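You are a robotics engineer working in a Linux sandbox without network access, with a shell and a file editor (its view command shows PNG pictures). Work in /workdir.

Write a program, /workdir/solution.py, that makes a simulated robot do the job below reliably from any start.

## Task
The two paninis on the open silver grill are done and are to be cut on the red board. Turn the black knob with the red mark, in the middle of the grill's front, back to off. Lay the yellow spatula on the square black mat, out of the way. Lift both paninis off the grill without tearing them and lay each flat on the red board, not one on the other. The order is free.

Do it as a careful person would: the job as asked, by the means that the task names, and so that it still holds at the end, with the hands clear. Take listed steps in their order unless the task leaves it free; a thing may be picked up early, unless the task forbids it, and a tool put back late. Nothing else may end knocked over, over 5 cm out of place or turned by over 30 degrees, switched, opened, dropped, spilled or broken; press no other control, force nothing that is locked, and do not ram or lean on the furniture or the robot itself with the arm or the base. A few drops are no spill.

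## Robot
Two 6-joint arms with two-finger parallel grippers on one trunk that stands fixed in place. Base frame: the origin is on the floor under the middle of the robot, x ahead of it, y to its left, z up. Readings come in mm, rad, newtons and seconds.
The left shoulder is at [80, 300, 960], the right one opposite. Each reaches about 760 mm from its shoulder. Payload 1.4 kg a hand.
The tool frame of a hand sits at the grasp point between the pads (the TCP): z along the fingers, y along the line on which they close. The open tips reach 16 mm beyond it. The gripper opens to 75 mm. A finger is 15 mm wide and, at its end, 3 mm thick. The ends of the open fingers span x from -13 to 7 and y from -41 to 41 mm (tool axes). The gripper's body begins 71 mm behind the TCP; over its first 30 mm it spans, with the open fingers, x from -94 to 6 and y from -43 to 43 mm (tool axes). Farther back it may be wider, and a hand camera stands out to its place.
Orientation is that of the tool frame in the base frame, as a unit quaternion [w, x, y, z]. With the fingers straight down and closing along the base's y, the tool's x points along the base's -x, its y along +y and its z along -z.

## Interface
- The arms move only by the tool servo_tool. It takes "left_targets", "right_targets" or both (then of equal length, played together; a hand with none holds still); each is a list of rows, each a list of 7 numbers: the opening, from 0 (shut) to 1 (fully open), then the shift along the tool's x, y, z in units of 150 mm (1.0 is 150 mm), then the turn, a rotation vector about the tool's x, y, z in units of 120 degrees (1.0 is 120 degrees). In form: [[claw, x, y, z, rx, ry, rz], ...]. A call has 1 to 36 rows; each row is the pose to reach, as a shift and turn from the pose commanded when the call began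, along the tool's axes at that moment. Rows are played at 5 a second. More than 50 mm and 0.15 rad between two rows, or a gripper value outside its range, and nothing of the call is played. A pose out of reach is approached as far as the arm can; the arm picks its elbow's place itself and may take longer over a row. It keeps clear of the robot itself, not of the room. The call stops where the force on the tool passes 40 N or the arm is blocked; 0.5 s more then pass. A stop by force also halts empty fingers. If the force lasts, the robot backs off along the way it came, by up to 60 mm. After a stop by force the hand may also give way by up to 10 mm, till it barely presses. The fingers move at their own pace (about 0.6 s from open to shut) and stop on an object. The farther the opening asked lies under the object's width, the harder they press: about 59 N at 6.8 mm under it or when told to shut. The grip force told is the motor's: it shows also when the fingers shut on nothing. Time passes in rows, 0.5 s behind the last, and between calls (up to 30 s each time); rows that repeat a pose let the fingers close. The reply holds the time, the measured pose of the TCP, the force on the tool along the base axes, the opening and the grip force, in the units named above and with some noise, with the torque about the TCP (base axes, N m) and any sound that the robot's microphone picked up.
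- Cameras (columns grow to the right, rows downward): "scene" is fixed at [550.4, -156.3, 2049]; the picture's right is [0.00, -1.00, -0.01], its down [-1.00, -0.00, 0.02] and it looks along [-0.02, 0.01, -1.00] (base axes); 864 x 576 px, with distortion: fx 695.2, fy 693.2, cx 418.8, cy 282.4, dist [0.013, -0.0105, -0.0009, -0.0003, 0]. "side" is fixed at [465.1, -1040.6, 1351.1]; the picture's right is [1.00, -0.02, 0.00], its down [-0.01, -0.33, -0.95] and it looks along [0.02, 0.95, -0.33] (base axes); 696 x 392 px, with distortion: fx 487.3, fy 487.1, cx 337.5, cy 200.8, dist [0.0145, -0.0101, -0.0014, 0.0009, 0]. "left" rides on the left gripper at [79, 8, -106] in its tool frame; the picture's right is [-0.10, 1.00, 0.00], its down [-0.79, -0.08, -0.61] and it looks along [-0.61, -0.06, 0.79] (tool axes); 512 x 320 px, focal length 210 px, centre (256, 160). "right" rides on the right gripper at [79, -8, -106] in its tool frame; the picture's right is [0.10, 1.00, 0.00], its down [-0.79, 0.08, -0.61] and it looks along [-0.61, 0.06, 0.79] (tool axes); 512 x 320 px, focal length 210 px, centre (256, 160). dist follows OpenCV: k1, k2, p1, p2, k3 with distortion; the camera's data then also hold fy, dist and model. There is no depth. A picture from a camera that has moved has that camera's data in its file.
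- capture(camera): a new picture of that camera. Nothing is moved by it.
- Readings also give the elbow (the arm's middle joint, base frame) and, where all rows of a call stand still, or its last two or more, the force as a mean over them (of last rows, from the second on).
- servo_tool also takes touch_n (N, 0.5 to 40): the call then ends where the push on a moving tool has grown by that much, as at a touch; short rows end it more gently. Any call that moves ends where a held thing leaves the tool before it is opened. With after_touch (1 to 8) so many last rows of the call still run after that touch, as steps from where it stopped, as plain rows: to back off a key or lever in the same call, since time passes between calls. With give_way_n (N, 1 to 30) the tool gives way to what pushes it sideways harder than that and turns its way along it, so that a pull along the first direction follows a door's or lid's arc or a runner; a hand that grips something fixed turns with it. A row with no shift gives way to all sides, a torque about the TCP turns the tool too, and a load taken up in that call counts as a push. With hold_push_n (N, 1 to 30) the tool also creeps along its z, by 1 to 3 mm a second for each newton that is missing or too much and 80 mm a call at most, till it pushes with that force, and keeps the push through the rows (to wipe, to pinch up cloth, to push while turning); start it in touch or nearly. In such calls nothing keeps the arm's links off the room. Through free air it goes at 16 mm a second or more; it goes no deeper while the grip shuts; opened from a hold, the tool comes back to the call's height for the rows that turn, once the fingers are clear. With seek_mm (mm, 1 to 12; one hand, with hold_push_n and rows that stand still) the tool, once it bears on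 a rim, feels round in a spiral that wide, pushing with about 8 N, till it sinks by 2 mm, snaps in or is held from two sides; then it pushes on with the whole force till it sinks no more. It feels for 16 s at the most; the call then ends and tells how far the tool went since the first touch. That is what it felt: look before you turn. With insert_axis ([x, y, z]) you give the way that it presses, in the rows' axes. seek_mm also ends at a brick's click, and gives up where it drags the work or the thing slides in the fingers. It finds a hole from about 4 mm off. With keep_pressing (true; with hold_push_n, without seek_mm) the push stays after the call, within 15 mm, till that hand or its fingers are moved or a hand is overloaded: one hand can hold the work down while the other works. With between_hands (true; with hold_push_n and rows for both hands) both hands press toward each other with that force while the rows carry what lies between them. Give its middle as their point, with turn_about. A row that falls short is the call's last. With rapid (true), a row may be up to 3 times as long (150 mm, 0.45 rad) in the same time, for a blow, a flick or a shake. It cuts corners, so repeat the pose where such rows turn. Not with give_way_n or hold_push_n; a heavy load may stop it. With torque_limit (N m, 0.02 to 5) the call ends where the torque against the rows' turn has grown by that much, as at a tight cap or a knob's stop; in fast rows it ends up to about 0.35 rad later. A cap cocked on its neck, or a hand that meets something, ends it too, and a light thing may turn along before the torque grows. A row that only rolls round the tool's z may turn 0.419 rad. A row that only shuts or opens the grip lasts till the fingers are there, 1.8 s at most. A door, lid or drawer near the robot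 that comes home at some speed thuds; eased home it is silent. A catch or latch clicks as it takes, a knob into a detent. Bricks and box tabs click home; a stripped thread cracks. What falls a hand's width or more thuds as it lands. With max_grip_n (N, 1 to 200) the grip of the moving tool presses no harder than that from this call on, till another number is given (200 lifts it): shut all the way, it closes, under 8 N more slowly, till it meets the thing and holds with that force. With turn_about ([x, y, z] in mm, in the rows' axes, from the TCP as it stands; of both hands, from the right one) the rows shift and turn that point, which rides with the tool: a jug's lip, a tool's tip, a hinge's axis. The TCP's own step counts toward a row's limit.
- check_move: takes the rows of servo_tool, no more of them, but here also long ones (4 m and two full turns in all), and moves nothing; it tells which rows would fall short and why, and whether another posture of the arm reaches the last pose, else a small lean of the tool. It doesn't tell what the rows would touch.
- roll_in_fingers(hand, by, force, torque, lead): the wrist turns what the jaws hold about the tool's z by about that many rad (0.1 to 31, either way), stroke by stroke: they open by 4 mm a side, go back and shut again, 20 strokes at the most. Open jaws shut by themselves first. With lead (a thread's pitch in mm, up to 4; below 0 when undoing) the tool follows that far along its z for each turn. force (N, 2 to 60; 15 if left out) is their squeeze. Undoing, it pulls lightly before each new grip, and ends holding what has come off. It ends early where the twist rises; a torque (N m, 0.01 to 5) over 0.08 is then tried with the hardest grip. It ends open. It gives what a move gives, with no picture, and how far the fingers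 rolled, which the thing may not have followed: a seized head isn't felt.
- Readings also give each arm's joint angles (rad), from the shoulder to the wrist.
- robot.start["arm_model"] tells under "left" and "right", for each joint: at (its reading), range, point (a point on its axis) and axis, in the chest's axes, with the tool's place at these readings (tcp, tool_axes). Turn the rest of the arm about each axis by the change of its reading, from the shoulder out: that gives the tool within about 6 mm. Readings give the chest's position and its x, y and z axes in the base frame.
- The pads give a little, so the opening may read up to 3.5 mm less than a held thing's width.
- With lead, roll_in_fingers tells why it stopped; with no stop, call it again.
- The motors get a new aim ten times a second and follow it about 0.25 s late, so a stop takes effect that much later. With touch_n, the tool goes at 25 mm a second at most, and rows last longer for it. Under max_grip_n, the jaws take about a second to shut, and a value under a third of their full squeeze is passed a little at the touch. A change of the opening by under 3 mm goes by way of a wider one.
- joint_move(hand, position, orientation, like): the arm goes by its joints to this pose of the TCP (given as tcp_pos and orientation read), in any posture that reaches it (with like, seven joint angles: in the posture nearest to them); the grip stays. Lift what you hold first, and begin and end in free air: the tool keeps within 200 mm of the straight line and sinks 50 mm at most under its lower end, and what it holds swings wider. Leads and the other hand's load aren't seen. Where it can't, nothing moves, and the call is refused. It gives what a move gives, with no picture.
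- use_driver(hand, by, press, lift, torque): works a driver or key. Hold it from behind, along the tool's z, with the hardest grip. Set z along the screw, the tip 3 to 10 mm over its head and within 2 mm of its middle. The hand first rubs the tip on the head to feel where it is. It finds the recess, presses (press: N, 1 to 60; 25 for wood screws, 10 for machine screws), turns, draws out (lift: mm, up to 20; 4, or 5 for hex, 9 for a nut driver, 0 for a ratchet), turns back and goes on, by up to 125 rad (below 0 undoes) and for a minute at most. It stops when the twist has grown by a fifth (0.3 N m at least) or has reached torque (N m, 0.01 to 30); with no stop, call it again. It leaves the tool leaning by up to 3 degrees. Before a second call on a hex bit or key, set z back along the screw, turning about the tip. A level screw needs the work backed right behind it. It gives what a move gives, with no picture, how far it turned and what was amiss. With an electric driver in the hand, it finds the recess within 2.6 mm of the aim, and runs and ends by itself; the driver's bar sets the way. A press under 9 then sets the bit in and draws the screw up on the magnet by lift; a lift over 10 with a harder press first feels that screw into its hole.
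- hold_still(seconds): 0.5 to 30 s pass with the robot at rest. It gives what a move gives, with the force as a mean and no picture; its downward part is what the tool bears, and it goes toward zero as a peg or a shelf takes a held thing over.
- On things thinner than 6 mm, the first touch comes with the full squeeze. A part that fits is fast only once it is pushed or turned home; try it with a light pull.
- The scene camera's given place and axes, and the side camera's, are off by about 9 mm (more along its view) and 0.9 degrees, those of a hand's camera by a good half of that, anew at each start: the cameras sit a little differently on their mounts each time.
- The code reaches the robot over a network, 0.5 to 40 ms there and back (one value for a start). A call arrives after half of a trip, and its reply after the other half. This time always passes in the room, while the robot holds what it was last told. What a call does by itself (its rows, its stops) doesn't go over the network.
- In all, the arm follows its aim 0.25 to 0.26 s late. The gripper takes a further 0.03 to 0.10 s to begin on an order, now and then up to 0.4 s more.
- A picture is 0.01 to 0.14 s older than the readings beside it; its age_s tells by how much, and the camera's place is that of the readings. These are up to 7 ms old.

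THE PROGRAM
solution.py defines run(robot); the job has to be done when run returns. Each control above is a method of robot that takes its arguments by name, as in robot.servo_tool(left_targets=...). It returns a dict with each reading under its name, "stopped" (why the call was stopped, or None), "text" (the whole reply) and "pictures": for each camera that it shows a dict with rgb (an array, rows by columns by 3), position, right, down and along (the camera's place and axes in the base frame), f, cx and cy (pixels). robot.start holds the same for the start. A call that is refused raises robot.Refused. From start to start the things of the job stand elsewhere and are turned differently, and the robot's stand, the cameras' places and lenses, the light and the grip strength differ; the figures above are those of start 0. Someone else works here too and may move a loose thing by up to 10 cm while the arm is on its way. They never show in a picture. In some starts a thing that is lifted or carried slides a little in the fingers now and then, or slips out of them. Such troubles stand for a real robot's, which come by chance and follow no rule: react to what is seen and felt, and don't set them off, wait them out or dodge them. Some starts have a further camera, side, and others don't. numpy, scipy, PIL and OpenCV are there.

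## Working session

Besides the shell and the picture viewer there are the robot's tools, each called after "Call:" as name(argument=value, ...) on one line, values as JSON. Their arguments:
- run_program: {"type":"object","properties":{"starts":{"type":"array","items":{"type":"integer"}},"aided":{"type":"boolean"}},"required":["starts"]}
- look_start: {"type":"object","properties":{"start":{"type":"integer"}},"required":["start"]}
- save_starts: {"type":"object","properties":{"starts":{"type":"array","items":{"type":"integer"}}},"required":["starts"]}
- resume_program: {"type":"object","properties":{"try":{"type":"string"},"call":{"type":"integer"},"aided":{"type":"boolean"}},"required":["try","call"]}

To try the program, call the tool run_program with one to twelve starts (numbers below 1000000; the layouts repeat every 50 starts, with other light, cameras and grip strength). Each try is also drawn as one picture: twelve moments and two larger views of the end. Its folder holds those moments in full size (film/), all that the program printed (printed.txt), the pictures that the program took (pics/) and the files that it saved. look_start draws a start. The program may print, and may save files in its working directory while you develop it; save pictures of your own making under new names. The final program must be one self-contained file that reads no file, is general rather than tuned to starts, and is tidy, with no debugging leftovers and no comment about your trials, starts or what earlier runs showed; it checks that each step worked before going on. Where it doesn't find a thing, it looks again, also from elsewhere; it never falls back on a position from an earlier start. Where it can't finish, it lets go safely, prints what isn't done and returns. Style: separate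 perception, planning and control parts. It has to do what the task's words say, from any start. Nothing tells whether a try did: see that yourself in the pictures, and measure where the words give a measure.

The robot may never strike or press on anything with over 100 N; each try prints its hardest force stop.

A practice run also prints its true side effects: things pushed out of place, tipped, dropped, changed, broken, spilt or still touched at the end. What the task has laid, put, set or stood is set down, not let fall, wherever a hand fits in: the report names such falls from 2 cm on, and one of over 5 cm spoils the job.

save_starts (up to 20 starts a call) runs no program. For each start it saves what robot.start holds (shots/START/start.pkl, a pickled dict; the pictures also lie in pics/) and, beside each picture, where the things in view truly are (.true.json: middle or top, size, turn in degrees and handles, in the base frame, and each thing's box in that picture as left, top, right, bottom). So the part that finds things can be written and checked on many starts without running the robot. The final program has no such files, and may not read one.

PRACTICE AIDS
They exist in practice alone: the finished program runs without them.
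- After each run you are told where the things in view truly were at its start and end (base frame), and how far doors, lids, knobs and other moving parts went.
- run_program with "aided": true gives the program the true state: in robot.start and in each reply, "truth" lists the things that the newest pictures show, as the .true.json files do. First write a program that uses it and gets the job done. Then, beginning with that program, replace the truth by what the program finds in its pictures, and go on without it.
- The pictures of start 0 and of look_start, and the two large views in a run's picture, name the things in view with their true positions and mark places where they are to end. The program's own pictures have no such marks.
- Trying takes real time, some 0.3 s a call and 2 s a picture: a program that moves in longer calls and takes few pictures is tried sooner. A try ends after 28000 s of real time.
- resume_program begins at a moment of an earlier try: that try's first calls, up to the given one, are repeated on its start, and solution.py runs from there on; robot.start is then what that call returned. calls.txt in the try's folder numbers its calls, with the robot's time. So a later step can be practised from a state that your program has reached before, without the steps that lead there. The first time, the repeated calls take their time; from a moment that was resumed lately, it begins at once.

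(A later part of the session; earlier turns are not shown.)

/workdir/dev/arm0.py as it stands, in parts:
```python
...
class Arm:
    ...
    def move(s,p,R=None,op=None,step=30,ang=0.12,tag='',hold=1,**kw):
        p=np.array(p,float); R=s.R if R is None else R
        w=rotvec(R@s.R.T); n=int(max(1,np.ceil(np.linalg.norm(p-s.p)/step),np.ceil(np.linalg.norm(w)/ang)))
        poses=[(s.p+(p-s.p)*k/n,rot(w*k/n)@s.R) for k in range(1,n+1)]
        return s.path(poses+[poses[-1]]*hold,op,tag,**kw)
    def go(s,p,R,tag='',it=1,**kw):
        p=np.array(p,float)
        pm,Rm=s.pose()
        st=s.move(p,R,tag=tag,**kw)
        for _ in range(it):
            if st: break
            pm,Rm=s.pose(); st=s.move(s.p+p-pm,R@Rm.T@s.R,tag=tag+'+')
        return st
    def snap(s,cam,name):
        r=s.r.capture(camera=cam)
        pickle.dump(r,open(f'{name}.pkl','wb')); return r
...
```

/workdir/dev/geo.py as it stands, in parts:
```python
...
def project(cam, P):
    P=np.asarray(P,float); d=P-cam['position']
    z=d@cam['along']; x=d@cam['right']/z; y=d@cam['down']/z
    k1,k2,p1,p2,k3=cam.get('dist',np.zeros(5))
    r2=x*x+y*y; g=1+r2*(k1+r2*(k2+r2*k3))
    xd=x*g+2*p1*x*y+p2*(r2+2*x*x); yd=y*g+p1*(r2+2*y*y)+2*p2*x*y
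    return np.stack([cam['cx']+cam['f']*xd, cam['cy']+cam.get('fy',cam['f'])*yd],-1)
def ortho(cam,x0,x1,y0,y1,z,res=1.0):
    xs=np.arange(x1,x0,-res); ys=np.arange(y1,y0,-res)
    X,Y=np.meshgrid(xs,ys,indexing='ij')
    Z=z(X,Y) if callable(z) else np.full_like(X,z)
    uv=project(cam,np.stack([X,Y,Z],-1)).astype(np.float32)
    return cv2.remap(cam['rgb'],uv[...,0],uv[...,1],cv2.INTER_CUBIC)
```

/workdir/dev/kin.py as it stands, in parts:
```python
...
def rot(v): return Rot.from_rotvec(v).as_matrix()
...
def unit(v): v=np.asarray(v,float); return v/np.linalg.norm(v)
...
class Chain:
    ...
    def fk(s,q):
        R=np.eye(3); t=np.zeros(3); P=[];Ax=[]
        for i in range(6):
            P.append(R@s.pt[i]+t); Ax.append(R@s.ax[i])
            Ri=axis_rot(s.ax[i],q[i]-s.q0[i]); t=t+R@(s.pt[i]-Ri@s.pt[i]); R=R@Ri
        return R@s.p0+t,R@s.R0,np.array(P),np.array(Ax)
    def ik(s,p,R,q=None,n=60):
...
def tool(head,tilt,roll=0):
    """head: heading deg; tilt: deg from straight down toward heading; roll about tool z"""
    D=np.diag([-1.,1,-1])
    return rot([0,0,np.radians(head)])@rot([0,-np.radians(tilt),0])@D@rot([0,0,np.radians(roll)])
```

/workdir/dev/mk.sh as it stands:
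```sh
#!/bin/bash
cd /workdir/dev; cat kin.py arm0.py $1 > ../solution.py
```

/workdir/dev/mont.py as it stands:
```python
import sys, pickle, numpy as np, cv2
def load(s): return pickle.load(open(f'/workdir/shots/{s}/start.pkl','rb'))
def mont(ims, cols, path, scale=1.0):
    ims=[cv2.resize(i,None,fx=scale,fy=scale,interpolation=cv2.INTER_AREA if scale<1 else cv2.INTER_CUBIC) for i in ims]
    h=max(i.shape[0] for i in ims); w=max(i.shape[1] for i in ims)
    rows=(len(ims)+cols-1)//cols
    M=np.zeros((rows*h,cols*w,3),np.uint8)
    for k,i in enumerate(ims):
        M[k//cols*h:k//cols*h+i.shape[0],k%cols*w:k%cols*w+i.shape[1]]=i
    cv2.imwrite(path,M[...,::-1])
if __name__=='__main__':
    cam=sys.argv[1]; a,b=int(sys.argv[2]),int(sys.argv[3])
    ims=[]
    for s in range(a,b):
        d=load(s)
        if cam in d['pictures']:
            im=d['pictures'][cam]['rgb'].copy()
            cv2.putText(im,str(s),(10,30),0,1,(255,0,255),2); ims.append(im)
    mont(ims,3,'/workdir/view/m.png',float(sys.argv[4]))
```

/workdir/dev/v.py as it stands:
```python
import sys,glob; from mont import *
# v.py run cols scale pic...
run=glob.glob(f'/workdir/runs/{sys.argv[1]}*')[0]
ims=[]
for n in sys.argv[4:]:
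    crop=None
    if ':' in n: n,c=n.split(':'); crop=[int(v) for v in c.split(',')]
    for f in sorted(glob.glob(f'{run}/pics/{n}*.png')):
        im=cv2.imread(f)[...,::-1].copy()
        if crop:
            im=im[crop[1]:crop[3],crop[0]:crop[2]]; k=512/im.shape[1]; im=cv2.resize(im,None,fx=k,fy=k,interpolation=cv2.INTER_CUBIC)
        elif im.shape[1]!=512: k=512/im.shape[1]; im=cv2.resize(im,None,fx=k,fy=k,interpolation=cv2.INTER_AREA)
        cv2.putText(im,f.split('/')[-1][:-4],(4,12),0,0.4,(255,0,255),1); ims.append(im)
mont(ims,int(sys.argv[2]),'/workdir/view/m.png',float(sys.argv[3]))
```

```bash
cd /workdir/dev; head -12 ../runs/005*/printed.txt | cut -c1-170; python3 v.py 005 4 0.9 '0*_right' '0*_side:200,170,600,392'
```

```text
grip8 t=44.7 p=[ 593.8 -441.3 1028.4] e=[ 0.1 -0.2  0. ] er=[0. 0. 0.] F=[-3.2, 0.9, 0.1] M=[0.02, 0.02, 0.01] w=58.5 g=4.4 
l1 t=46.2 p=[ 590.9 -440.8 1039.3] e=[-2.8  0.3 -9.1] er=[ 0.33  1.35 -0.03] F=[-7.5, 1.4, -5.2] M=[0.0, -0.01, -0.05] w=58.5 g=5.0 
     P [626, -463, 1030] [[680, -459, 1037], [585, -414, 1023], [566, -452, 1019], [663, -520, 1035]] 1056.0 
     P [616, -590, 1024] [[671, -623, 1037], [600, -524, 1010], [558, -560, 1011], [628, -657, 1037]] 1044.0 
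l2 t=48.2 p=[ 571.9 -429.1 1068.3] e=[ -1.8  -3.  -20.1] er=[0.97 3.02 0.39] F=[-2.6, -0.4, -3.9] M=[0.04, -0.02, 0.02] w=54.4 g=4.9 
     P [606, -454, 1048] [[660, -451, 1042], [566, -405, 1057], [546, -441, 1051], [641, -511, 1034]] 1088.0 
     P [616, -590, 1024] [[671, -623, 1037], [600, -524, 1010], [558, -560, 1011], [628, -657, 1037]] 1044.0 
still t=51.7 p=[ 572.2 -428.6 1070.9] e=[ -1.5  -2.5 -17.5] er=[0.79 2.81 0.34] F=[-3.5, -0.1, -4.7] M=[0.03, 0.04, 0.07] w=54.4 g=5.3 
     P [606, -454, 1049] [[659, -451, 1042], [559, -408, 1057], [546, -441, 1054], [640, -511, 1033]] 1091.0 
     P [616, -590, 1024] [[671, -623, 1037], [600, -524, 1010], [558, -560, 1011], [628, -657, 1037]] 1044.0 
carry t=55.4 p=[ 447.3 -251.2 1046.2] e=[ -2.7  -1.2 -13.8] er=[0.04 2.9  0.36] F=[3.2, 1.2, -0.1] M=[0.07, 0.09, 0.1] w=54.4 g=4.7 
     P [488, -268, 1025] [[538, -250, 1016], [437, -232, 1038], [427, -272, 1032], [536, -313, 1007]] 1068.0 
```

View /workdir/view/m.png

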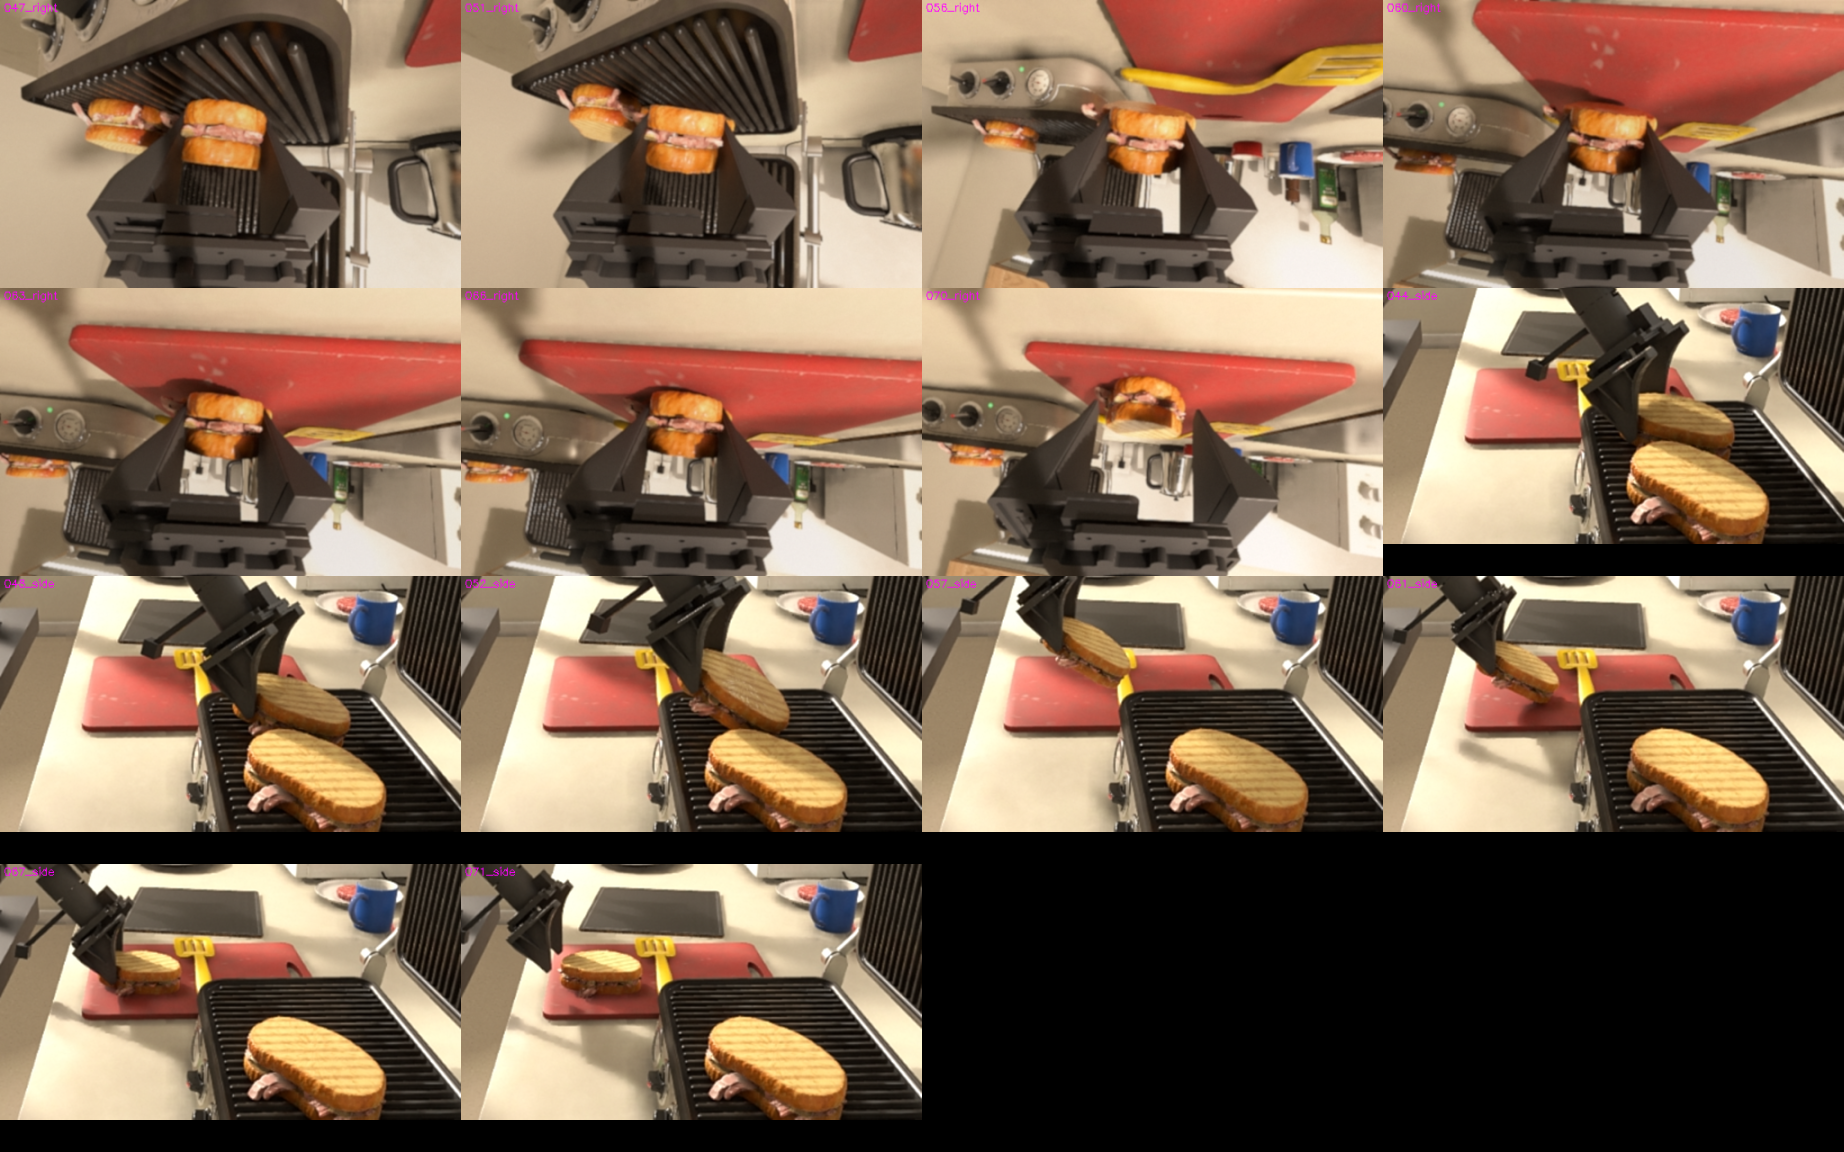

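```bash
cd /workdir/dev; cat > r.py <<'E'
from mont import load; from kin import *
np.set_printoptions(precision=2,suppress=True,linewidth=150)
d=load(0); C=Chain(d,'right'); L=Chain(d,'left')
a=unit([0.985,0,-0.174])
def kR(phi,beta): return rot(a*np.radians(phi))@tool(0,80-beta)
for dy in (50,0,-50):
  for beta in (0,10,20,30):
    out=f'dy{dy} b{beta}: '
    for phi in (80,40,0):
        R=kR(phi,beta); p=np.array([505,-518+dy,958.])
        q,e=C.ik(p,R); cam=p+R@[79,-8,-106]
        out+=f'{q[3:]} e{e:.0f} cz{cam[2]:.0f} | '
    print(out)
print('spatula')
for name,ch in (('R',C),('L',L)):
  for dy in (50,0,-50):
    for head in (90,-90):
        ok=[]
        for t in range(-60,61,10):
            q,e=ch.ik(np.array([550,-185+dy,935.]),tool(head,t))
            q2,e2=ch.ik(np.array([540,-185+dy,985.]),tool(head,t))
            if e<0.5: ok.append(f'{t}{"" if e2<.5 else "*"}')
        print(name,dy,head,ok)
print('mat')
for name,ch in (('R',C),('L',L)):
  for m in ((572,245),(535,272),(423,130)):
    for t in (-30,0,20,30,40,50):
        ok=[h for h in range(-180,180,15) if ch.ik(np.array([*m,930.]),tool(h,t))[1]<.5]
        print(name,m,t,ok)
E
python3 r.py
```

```text
dy50 b0: [-0.9   0.94  1.27] e0 cz955 | [-0.81  0.98  0.58] e0 cz912 | [-0.79  1.05 -0.1 ] e0 cz899 | 
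dy50 b10: [-0.73  0.73  1.2 ] e0 cz961 | [-0.45  0.88  0.46] e0 cz929 | [-0.41  1.1  -0.19] e0 cz920 | 
dy50 b20: [-0.5   0.55  1.09] e0 cz966 | [-0.06  0.8   0.31] e0 cz946 | [-0.07  1.16 -0.25] e0 cz943 | 
dy50 b30: [-0.15  0.4   0.89] e0 cz970 | [0.33 0.77 0.14] e0 cz964 | [ 0.24  1.23 -0.3 ] e0 cz966 | 
dy0 b0: [-0.82  0.84  1.24] e0 cz955 | [-0.74  0.87  0.55] e0 cz912 | [-0.74  0.94 -0.13] e0 cz899 | 
dy0 b10: [-0.62  0.65  1.15] e0 cz961 | [-0.35  0.78  0.4 ] e0 cz929 | [-0.35  0.99 -0.24] e0 cz920 | 
dy0 b20: [-0.34  0.48  1.01] e0 cz966 | [0.06 0.73 0.22] e0 cz946 | [-0.    1.06 -0.33] e0 cz943 | 
dy0 b30: [0.11 0.34 0.74] e0 cz970 | [0.49 0.71 0.03] e0 cz964 | [ 0.31  1.15 -0.39] e0 cz966 | 
dy-50 b0: [-0.72  0.75  1.21] e0 cz955 | [-0.66  0.78  0.52] e0 cz912 | [-0.67  0.84 -0.16] e0 cz899 | 
dy-50 b10: [-0.49  0.57  1.1 ] e0 cz961 | [-0.24  0.71  0.34] e0 cz929 | [-0.27  0.9  -0.29] e0 cz920 | 
dy-50 b20: [-0.14  0.41  0.92] e0 cz966 | [0.21 0.67 0.14] e0 cz946 | [ 0.08  0.98 -0.39] e0 cz943 | 
dy-50 b30: [0.44 0.29 0.57] e0 cz970 | [ 0.69  0.67 -0.07] e0 cz964 | [ 0.4   1.08 -0.46] e0 cz966 | 
spatula
R 50 90 ['40*', '50', '60']
R 50 -90 ['-60*', '-50', '-40', '-30*', '-20*']
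R 0 90 ['40*', '50*', '60*']
R 0 -90 ['-50*', '-40*', '-30*', '-20*']
R -50 90 []
R -50 -90 []
L 50 90 []
L 50 -90 []
L 0 90 []
L 0 -90 []
L -50 90 []
L -50 -90 []
mat
R (572, 245) -30 []
R (572, 245) 0 []
R (572, 245) 20 []
R (572, 245) 30 []
R (572, 245) 40 []
R (572, 245) 50 []
R (535, 272) -30 []
R (535, 272) 0 []
R (535, 272) 20 []
R (535, 272) 30 []
R (535, 272) 40 []
R (535, 272) 50 []
R (423, 130) -30 [-75]
R (423, 130) 0 []
R (423, 130) 20 []
R (423, 130) 30 [15, 30, 45, 60, 75]
R (423, 130) 40 [0, 15, 30, 45, 60, 75, 90, 105]
R (423, 130) 50 [0, 15, 30, 45, 60, 75, 90, 105]
L (572, 245) -30 [-120, 105, 120]
L (572, 245) 0 []
L (572, 245) 20 [-45, -30, -15, 0, 15, 30, 45]
L (572, 245) 30 [-75, -60, -45, -30, -15, 0, 15, 30, 45, 60]
L (572, 245) 40 [-75, -60, -45, -30, -15, 0, 15, 30, 45, 60]
L (572, 245) 50 [-75, -60, -45, -30, -15, 0, 15, 30, 45, 60]
L (535, 272) -30 [-120, -105, 90, 105, 120]
L (535, 272) 0 [-120, -105, 90, 105]
L (535, 272) 20 [-90, -75, -60, -45, -30, -15, 0, 15, 30, 45, 60, 75]
L (535, 272) 30 [-75, -60, -45, -30, -15, 0, 15, 30, 45, 60, 75]
L (535, 272) 40 [-75, -60, -45, -30, -15, 0, 15, 30, 45, 60, 75]
L (535, 272) 50 [-75, -60, -45, -30, -15, 0, 15, 30, 45, 60, 75]
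L (423, 130) -30 [-150, -135, -120, -105, 60, 75, 90, 105]
L (423, 130) 0 [-135, -120, -105, -90, -75, -60, -45, -30, -15, 0, 15, 30, 45, 60, 75, 90]
L (423, 130) 20 [-135, -120, -105, -90, -75, -60, -45, -30, -15, 0, 15, 30, 45, 60, 75]
L (423, 130) 30 [-120, -105, -90, -75, -60, -45, -30, -15, 0, 15, 30, 45, 60, 75]
L (423, 130) 40 [-120, -105, -90, -75, -60, -45, -30, -15, 0, 15, 30, 45, 60]
L (423, 130) 50 [-105, -90, -75, -60, -45, -30, -15, 0, 15, 30, 45, 60]
```

```bash
cd /workdir/dev; cat > e4.py <<'E'
a=unit([0.985,0,-0.174])
def kR(phi,beta): return rot(a*np.radians(phi))@tool(0,80-beta)
def run(robot):
    A=Arm(robot,'right')
    A.move([400,-300,1060],tool(10,30),tag='up')
    A.go([490,-190,1010],tool(0,25),tag='s1'); A.snap('right','s1')
    A.go([480,-200,950],tool(0,45),tag='s2'); A.snap('right','s2')
    A.go([490,-260,950],tool(0,45),tag='s2'); A.snap('right','s3')
    A.go([520,-190,1000],rot([0,-.25,0])@tool(90,0),tag='s4'); A.snap('right','s4')
    A.go([520,-190,1000],rot([0,-.25,0])@tool(0,0),tag='s5')
    A.go([520,-190,1000],rot([0,-.25,0])@tool(-85,0),tag='s5'); A.snap('right','s5')
    A.move([400,-400,1050],tool(0,30),tag='up')
    A.go([440,-518,985],tool(0,45),tag='k1'); A.snap('right','k1')
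    R=kR(80,15); g=np.array([510,-518,958.])-R@[-3,0,9]
    A.go(g-45*a,R,op=0.5,tag='k2'); A.snap('right','k2')
    A.go(g-25*a,R,op=0.5,tag='k3'); A.snap('right','k3'); A.snap('side','k3s')
E
./mk.sh e4.py
```

```text
(no output)
```

Call:
run_program(starts=[0], aided=true)

```text
start 0: the program ran to its end; ended at 31 s after 27 calls; force stops 2, the hardest at 40 N; side effects: board was pushed out of place; picture: runs/006_start0/film.png
truly, at the start (base frame, mm): function dial middle [512.0, -518.0, 957.0], turned to 80.5 degrees (shut 0.0, open 80.0); high heat spatula middle [550.0, -181.0, 936.0], turned -90.0 degrees; table mat top [571.0, 160.0, 916.0], turned 171.0 degrees; panini middle [620.0, -457.0, 1024.0]; board top [550.0, -180.0, 921.0], turned 0.0 degrees; panini middle [616.0, -590.0, 1024.0]; heat dial middle [512.0, -590.0, 956.0], turned to 216.0 degrees (shut 0.0, open 216.0); table mat middle [571.0, 160.0, 913.0], turned 171.0 degrees; dinner plate middle [550.0, 600.0, 922.0], turned -90.0 degrees; top right drawer unit drawer middle [542.0, -590.0, 778.0], slid to 0.0 (shut 0.0, open 475.0); panini grill middle [650.0, -520.0, 974.0], turned -90.0 degrees; left cabinet drawer middle [542.0, 555.0, 778.0], slid to 0.0 (shut 0.0, open 475.0); plastic board middle [550.0, -180.0, 915.0], turned 0.0 degrees
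truly, at the end (base frame, mm): function dial middle [512.0, -518.0, 957.0], turned to 80.5 degrees (shut 0.0, open 80.0); high heat spatula middle [467.0, -249.0, 935.0], turned -88.0 degrees; table mat top [571.0, 160.0, 916.0], turned 171.0 degrees; panini middle [620.0, -457.0, 1024.0]; board top [467.0, -233.0, 921.0], turned 2.0 degrees; panini middle [616.0, -590.0, 1024.0]; plastic board middle [467.0, -233.0, 915.0], turned 2.0 degrees; heat dial middle [512.0, -590.0, 956.0], turned to 216.0 degrees (shut 0.0, open 216.0); table mat middle [571.0, 160.0, 913.0], turned 171.0 degrees; top right drawer unit drawer middle [542.0, -590.0, 778.0], slid to 0.0 (shut 0.0, open 475.0); panini grill middle [650.0, -520.0, 974.0], turned -90.0 degrees; dinner plate middle [550.0, 600.0, 922.0], turned -90.0 degrees; left cabinet drawer middle [542.0, 555.0, 778.0], slid to 0.0 (shut 0.0, open 475.0); middle cabinet drawer middle [542.0, -15.0, 778.0], slid to 0.0 (shut 0.0, open 475.0)
truly, parts that move: function dial turns from 0 (shut) to 80 (open) degrees: 80.5 at the start, 80.5 to 80.5 on the way, 80.5 at the end; heat dial turns from 0 (shut) to 216 (open) degrees: 216 at the start, 216 to 216 on the way, 216 at the end; top right drawer unit drawer slides from 0 (shut) to 475 (open) mm: 0 at the start, 0 to 0 on the way, 0 at the end; left cabinet drawer slides from 0 (shut) to 475 (open) mm: 0 at the start, 0 to 0 on the way, 0 at the end; middle cabinet drawer slides from 0 (shut) to 475 (open) mm: 0 at the start, 0 to 0 on the way, 0 at the end; upper grill plate turns from 0 (shut) to 21 (open) degrees: 2.6 at the start, 2.6 to 2.6 on the way, 2.6 at the end
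259.6  947.6] e=[ 0.3  0.4 -2.4] er=[-0.27  0.33 -0.24] F=[2.9, 2.3, 0.7] M=[0.01, 0.02, -0.03] w=75.1 g=0.1 
s2+ t=9.6 p=[ 490.3 -259.8  947.7] e=[ 0.6  0.6 -4.7] er=[-0.17  0.67 -0.19] F=[1.7, 0.5, -1.4] M=[0.02, -0.05, -0.05] w=75.1 g=0.0 
s4 t=13.1 p=[ 519.3 -191.4 1003. ] e=[-0.7 -1.4  3. ] er=[ 0.55 -0.14 -0.5 ] F=[-8.4, -3.8, -3.2] M=[0.1, -0.06, -0.04] w=75.1 g=0.0 
s4+ t=14.0 p=[ 520.2 -189.2 1001. ] e=[-0.5 -0.6  4. ] er=[ 0.86 -0.11 -0.38] F=[-1.6, -1.0, 0.4] M=[0.06, 0.02, 0.02] w=75.1 g=0.0 
s5 t=15.9 p=[ 533.6 -183.4 1002.7] e=[13.6  6.6  2.7] er=[-12.57  -4.34  46.99] F=[-7.5, -2.0, -4.1] M=[0.15, -0.47, 0.01] w=75.1 g=0.1 
s5+ t=17.1 p=[ 528.3 -186.4  993.6] e=[21.9 10.2 -3.7] er=[-23.02  -6.97  88.43] F=[-10.1, -2.1, -5.4] M=[0.06, -0.44, 0.05] w=75.1 g=0.0 
s5 t=19.0 p=[ 509.8 -177.6  988.9] e=[-10.2  12.4 -11.1] er=[-21.48  -3.48  89.  ] F=[11.6, 4.1, 4.9] M=[-0.04, 0.05, 0.07] w=75.1 g=0.1 
s5+ t=22.5 p=[ 519.2 -164.6 1000.8] e=[-11.   37.8 -10.3] er=[-21.1   -3.96  89.  ] F=[4.4, 1.0, 1.7] M=[0.05, 0.04, 0.03] w=75.1 g=0.0 
up t=24.2 p=[ 568.7 -185.3 1039.3] e=[168.7 214.7 -10.7] er=[ 26.52   5.02 -45.28] F=[-8.3, -1.1, -4.9] M=[0.07, -0.63, -0.05] w=75.1 g=0.1 
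k1 t=25.9 p=[ 515.9 -251.8  949.5] e=[ 75.9 266.2 -35.5] er=[ 27.92   4.63 -44.45] F=[6.3, 1.6, 7.2] M=[0.11, -0.05, 0.07] w=75.1 g=0.0 
k1+ t=28.6 p=[ 286.5 -401.7  941.8] e=[-77.6 382.5 -78.7] er=[ 24.83  -2.62 -42.71] F=[2.6, 0.8, 9.3] M=[0.35, -0.1, -0.06] w=74.7 g=0.0 
k2 t=30.4 p=[ 334.1 -371.5  938.9] e=[-122.24  145.94  -28.48] er=[-55.05  14.03   3.86] F=[-0.2, 0.3, 0.9] M=[0.0, -0.02, 0.0] w=37.7 g=0.0 stopped in row 7 (right hand): the force on the tool passed its limit at 40 N (the readings are from after the stop); the commanded pose is now the measured one
    ['stops so far: 1, the hardest at 40 N', 'stopped in row 7 (right hand): the force on the tool passed its limit at 40 N (the readings are from after the stop); the commanded pose is now the measured one']
k3 t=31.3 p=[ 336.  -373.5  939.2] e=[-140.04  143.94  -24.7 ] er=[-53.96  13.71   4.26] F=[-0.5, 0.8, 0.0] M=[-0.01, 0.01, 0.0] w=37.7 g=0.0 stopped in row 2 (right hand): the force on the tool passed its limit at 40 N (the readings are from after the stop); the commanded pose is now the measured one
    ['stops so far: 2, the hardest at 40 N', 'stopped in row 2 (right hand): the force on the tool passed its limit at 40 N (the readings are from after the stop); the commanded pose is now the measured one']
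```

```bash
cd /workdir/dev; tail -8 ../runs/006*/printed.txt | cut -c1-170; python3 v.py 006 3 1.2 '00[1-9]*_right' '0[1-9]*_right' '0[1-9]*_side:150,170,560,392'; tail -3 ../runs/006*/calls.txt
```

```text
s5+ t=22.5 p=[ 519.2 -164.6 1000.8] e=[-11.   37.8 -10.3] er=[-21.1   -3.96  89.  ] F=[4.4, 1.0, 1.7] M=[0.05, 0.04, 0.03] w=75.1 g=0.0 
up t=24.2 p=[ 568.7 -185.3 1039.3] e=[168.7 214.7 -10.7] er=[ 26.52   5.02 -45.28] F=[-8.3, -1.1, -4.9] M=[0.07, -0.63, -0.05] w=75.1 g=0.1 
k1 t=25.9 p=[ 515.9 -251.8  949.5] e=[ 75.9 266.2 -35.5] er=[ 27.92   4.63 -44.45] F=[6.3, 1.6, 7.2] M=[0.11, -0.05, 0.07] w=75.1 g=0.0 
k1+ t=28.6 p=[ 286.5 -401.7  941.8] e=[-77.6 382.5 -78.7] er=[ 24.83  -2.62 -42.71] F=[2.6, 0.8, 9.3] M=[0.35, -0.1, -0.06] w=74.7 g=0.0 
k2 t=30.4 p=[ 334.1 -371.5  938.9] e=[-122.24  145.94  -28.48] er=[-55.05  14.03   3.86] F=[-0.2, 0.3, 0.9] M=[0.0, -0.02, 0.0] w=37.7 g=0.0 stopped in row 7 (right hand)
    ['stops so far: 1, the hardest at 40 N', 'stopped in row 7 (right hand): the force on the tool passed its limit at 40 N (the readings are from after the stop); the co
k3 t=31.3 p=[ 336.  -373.5  939.2] e=[-140.04  143.94  -24.7 ] er=[-53.96  13.71   4.26] F=[-0.5, 0.8, 0.0] M=[-0.01, 0.01, 0.0] w=37.7 g=0.0 stopped in row 2 (right hand
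    ['stops so far: 2, the hardest at 40 N', 'stopped in row 2 (right hand): the force on the tool passed its limit at 40 N (the readings are from after the stop); the co
25 31.3 s servo_tool
26 31.3 s capture
27 31.3 s capture
```

View /workdir/view/m.png

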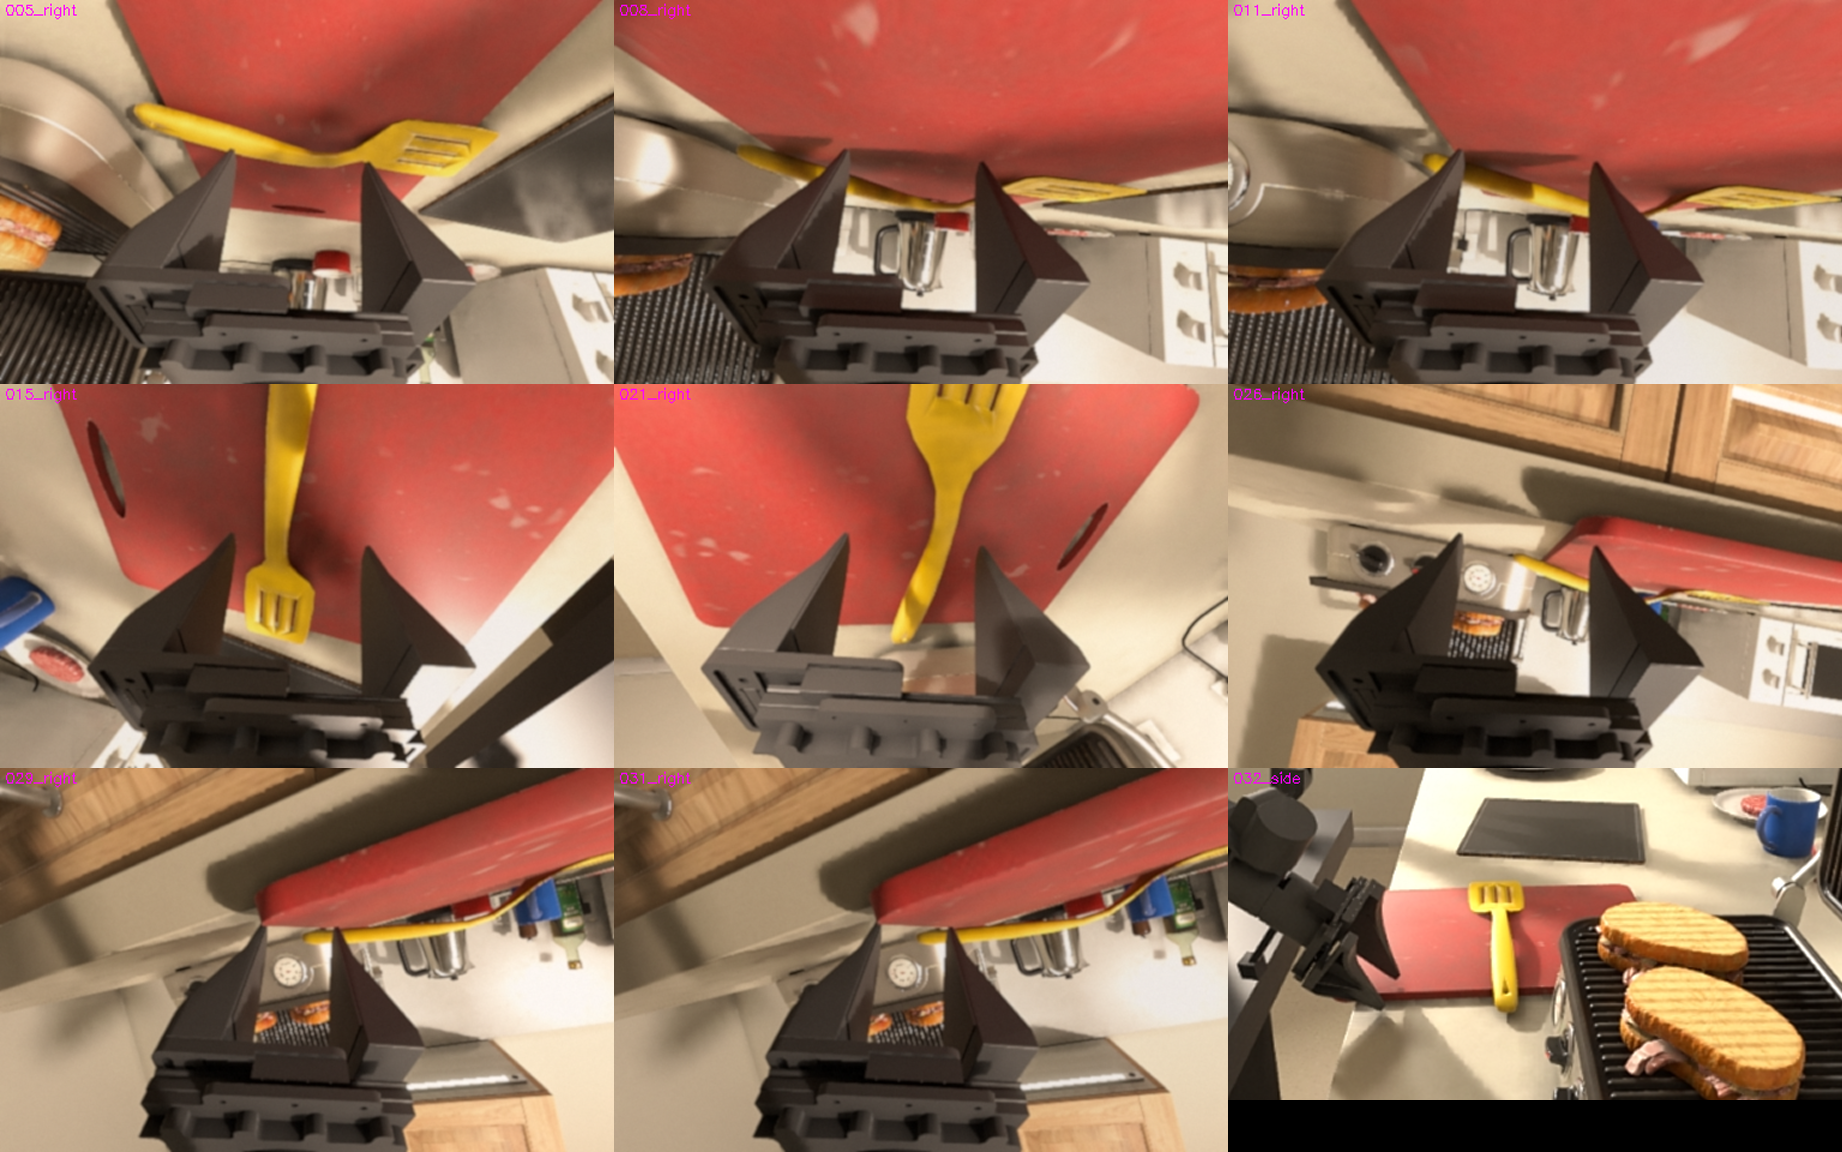

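```bash
cd /workdir/dev; cat > r.py <<'E'
from mont import load; from kin import *
np.set_printoptions(precision=2,suppress=True,linewidth=150)
d=load(0); C=Chain(d,'right'); q=None
for h in range(90,-91,-15):
    q,e=C.ik(np.array([520,-190,1000.]),rot([0,-.25,0])@tool(h,0),q); print(h,q,round(e,1))
E
python3 r.py; grep -v '^s[12]' ../runs/006*/printed.txt | head -8 | cut -c1-400
```

```text
90 [ 0.35  0.68  0.86  1.37  1.66 -1.23] 0.0
75 [ 0.34  0.75  0.72  1.43  1.65 -0.98] 0.0
60 [ 0.32  0.84  0.56  1.51  1.65 -0.73] 0.0
45 [ 0.3   0.97  0.3   1.54  1.65 -0.49] 32.7
30 [ 0.28  0.9   0.42  1.54  1.64 -0.25] 58.4
15 [ 0.26  0.85  0.53  1.51  1.63 -0.01] 43.1
0 [0.23 1.   0.23 1.54 1.63 0.23] 5.5
-15 [0.21 0.98 0.25 1.54 1.62 0.47] 35.3
-30 [0.19 0.85 0.53 1.52 1.62 0.71] 0.0
-45 [0.17 0.76 0.69 1.44 1.61 0.95] 0.0
-60 [0.16 0.68 0.84 1.38 1.61 1.2 ] 0.0
-75 [0.16 0.61 0.96 1.32 1.61 1.46] 0.0
-90 [0.16 0.55 1.07 1.27 1.61 1.72] 0.0
up t=2.4 p=[ 396.2 -299.7 1059.3] e=[-3.8  0.3 -0.7] er=[0.31 0.59 0.2 ] F=[-3.0, 0.0, -2.3] M=[0.01, 0.03, 0.04] w=75.1 g=0.0 
s4 t=13.1 p=[ 519.3 -191.4 1003. ] e=[-0.7 -1.4  3. ] er=[ 0.55 -0.14 -0.5 ] F=[-8.4, -3.8, -3.2] M=[0.1, -0.06, -0.04] w=75.1 g=0.0 
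s4+ t=14.0 p=[ 520.2 -189.2 1001. ] e=[-0.5 -0.6  4. ] er=[ 0.86 -0.11 -0.38] F=[-1.6, -1.0, 0.4] M=[0.06, 0.02, 0.02] w=75.1 g=0.0 
s5 t=15.9 p=[ 533.6 -183.4 1002.7] e=[13.6  6.6  2.7] er=[-12.57  -4.34  46.99] F=[-7.5, -2.0, -4.1] M=[0.15, -0.47, 0.01] w=75.1 g=0.1 
s5+ t=17.1 p=[ 528.3 -186.4  993.6] e=[21.9 10.2 -3.7] er=[-23.02  -6.97  88.43] F=[-10.1, -2.1, -5.4] M=[0.06, -0.44, 0.05] w=75.1 g=0.0 
s5 t=19.0 p=[ 509.8 -177.6  988.9] e=[-10.2  12.4 -11.1] er=[-21.48  -3.48  89.  ] F=[11.6, 4.1, 4.9] M=[-0.04, 0.05, 0.07] w=75.1 g=0.1 
s5+ t=22.5 p=[ 519.2 -164.6 1000.8] e=[-11.   37.8 -10.3] er=[-21.1   -3.96  89.  ] F=[4.4, 1.0, 1.7] M=[0.05, 0.04, 0.03] w=75.1 g=0.0 
up t=24.2 p=[ 568.7 -185.3 1039.3] e=[168.7 214.7 -10.7] er=[ 26.52   5.02 -45.28] F=[-8.3, -1.1, -4.9] M=[0.07, -0.63, -0.05] w=75.1 g=0.1 
```

```bash
cd /workdir/dev; cat > r.py <<'E'
from mont import *; from kin import *; from geo import *
import glob
np.set_printoptions(precision=1,suppress=True,linewidth=150)
ims=[]
for n in ('s1','s2','s3'):
    cam=pickle.load(open(glob.glob(f'../runs/006*/{n}.pkl')[0],'rb'))['pictures']['right']
    ys=np.arange(0,-360,-.25); zs=np.arange(970,900,-.25); Z,Y=np.meshgrid(zs,ys,indexing='ij')
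    uv=project(cam,np.stack([550+0*Y,Y,Z],-1)).astype(np.float32)
    im=cv2.remap(cam['rgb'],uv[...,0],uv[...,1],cv2.INTER_CUBIC)
    for z in range(910,970,10): cv2.line(im,(0,(970-z)*4),(im.shape[1],(970-z)*4),(0,0,255),1)
    for y in range(0,360,50): cv2.line(im,(y*4,0),(y*4,300),(0,0,255),1)
    if n!='s1': ims.append(im)
im=ortho(load(35)['pictures']['scene'],500.,600.,-360.,0.,935.,.25); 
for y in range(0,360,50): cv2.line(im,(y*4,0),(y*4,400),(0,0,255),1)
ims.append(im)
cv2.imwrite('../view/m.png',np.vstack(ims)[...,::-1])
C=Chain(load(0),'right')
q=np.array([-0.698, 0.031, 1.414, 1.292, 1.248, -0.637]); print(C.fk(q)[0],[327.7, -487.9, 1079.7])
E
python3 r.py
```

```text
[ 327.7 -487.8 1079.6] [327.7, -487.9, 1079.7]
```

View /workdir/view/m.png

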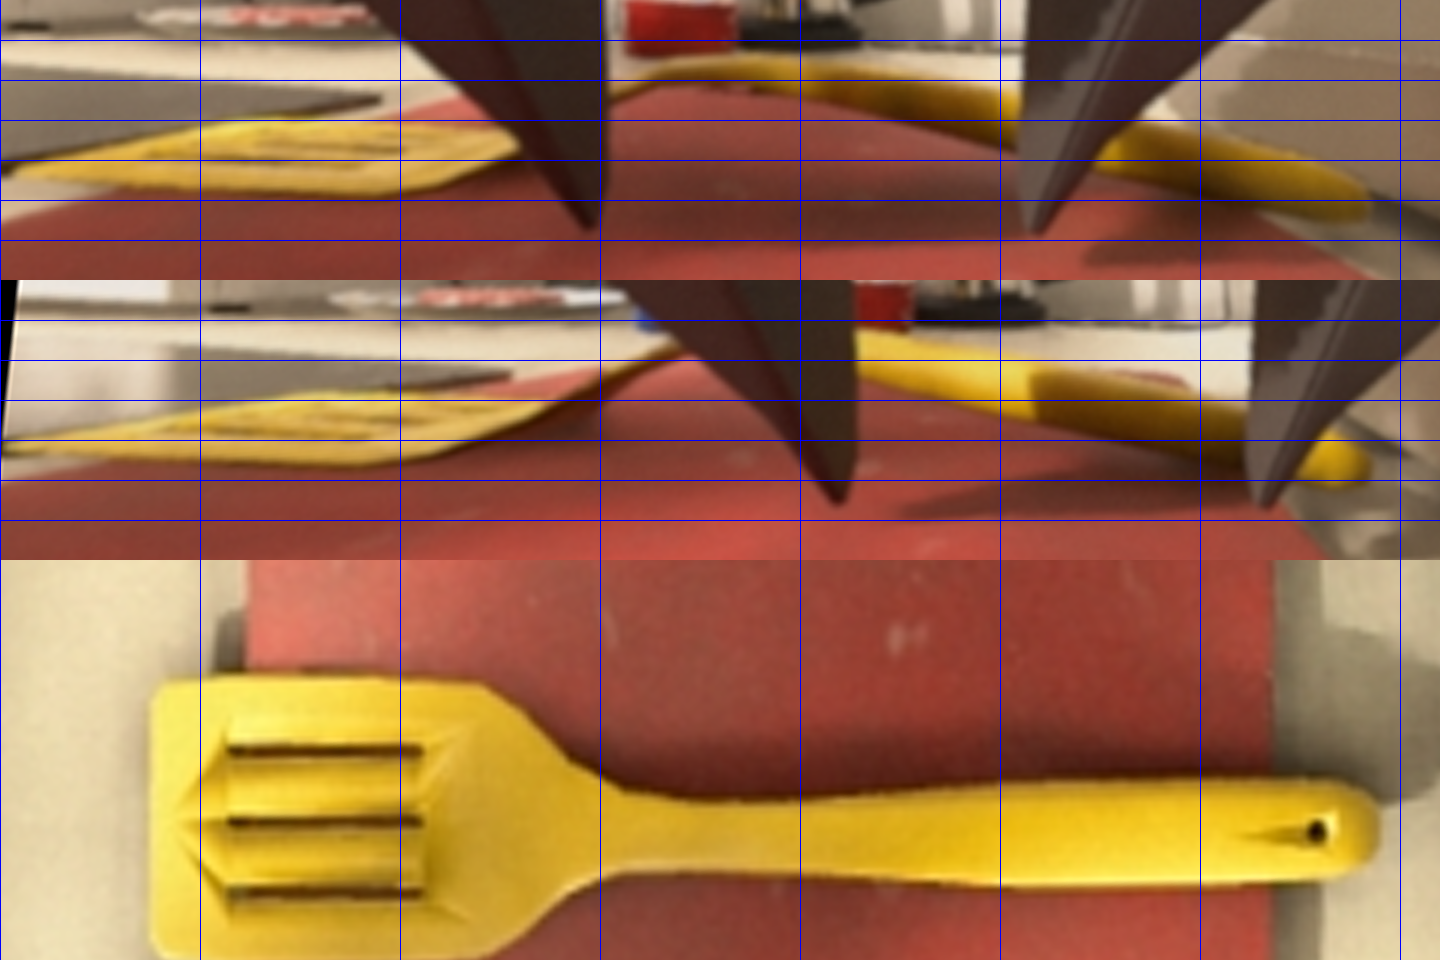

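```bash
cd /workdir/dev; cat > r.py <<'E'
from mont import *; from kin import *; from geo import *
ims=[]
for s in range(0,8):
  for h in ('right','left'):
    d=load(s); cam=d['pictures'][h]; im=cv2.resize(cam['rgb'][100:260,56:456],None,fx=1.15,fy=1.15)
    q=d[h+'_orientation']; R=Rot.from_quat([*q[1:],q[0]]).as_matrix(); p=np.array(d[h+'_tcp_pos'])
    for y in (-37.5,37.5):
        for x,z in ((7,16),(-13,16),(6,-60)):
            u=(project(cam,p+R@[x,y,z])-[56,100]+.5)*1.15; cv2.circle(im,tuple(int(v) for v in u),2,(0,255,0),-1)
    ims.append(im)
    if s<2: print(h,R.T@(cam['position']-p),R.T@cam['right'],R.T@cam['along'],cam['f'])
mont(ims,4,'../view/m.png')
E
python3 r.py
```

```text
right [  79.58597158   -7.49453582 -106.26064681] [ 9.51727339e-02  9.95486286e-01 -9.61344985e-04] [-0.60947068  0.05903282  0.79054563] 210.2
left [  79.16385947    7.72409369 -106.24684339] [-9.99186616e-02  9.95012441e-01 -8.20519133e-04] [-0.6088647  -0.06045686  0.79093188] 210.2
right [  79.27486033   -8.40438087 -106.65928418] [9.95743047e-02 9.95042592e-01 4.55208099e-04] [-0.60798272  0.06047352  0.7916035 ] 210.2
left [  79.67602208    8.25204416 -106.18896022] [-9.77823412e-02  9.95235318e-01  6.29423412e-04] [-0.60813971 -0.06027941  0.7915464 ] 210.2
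```

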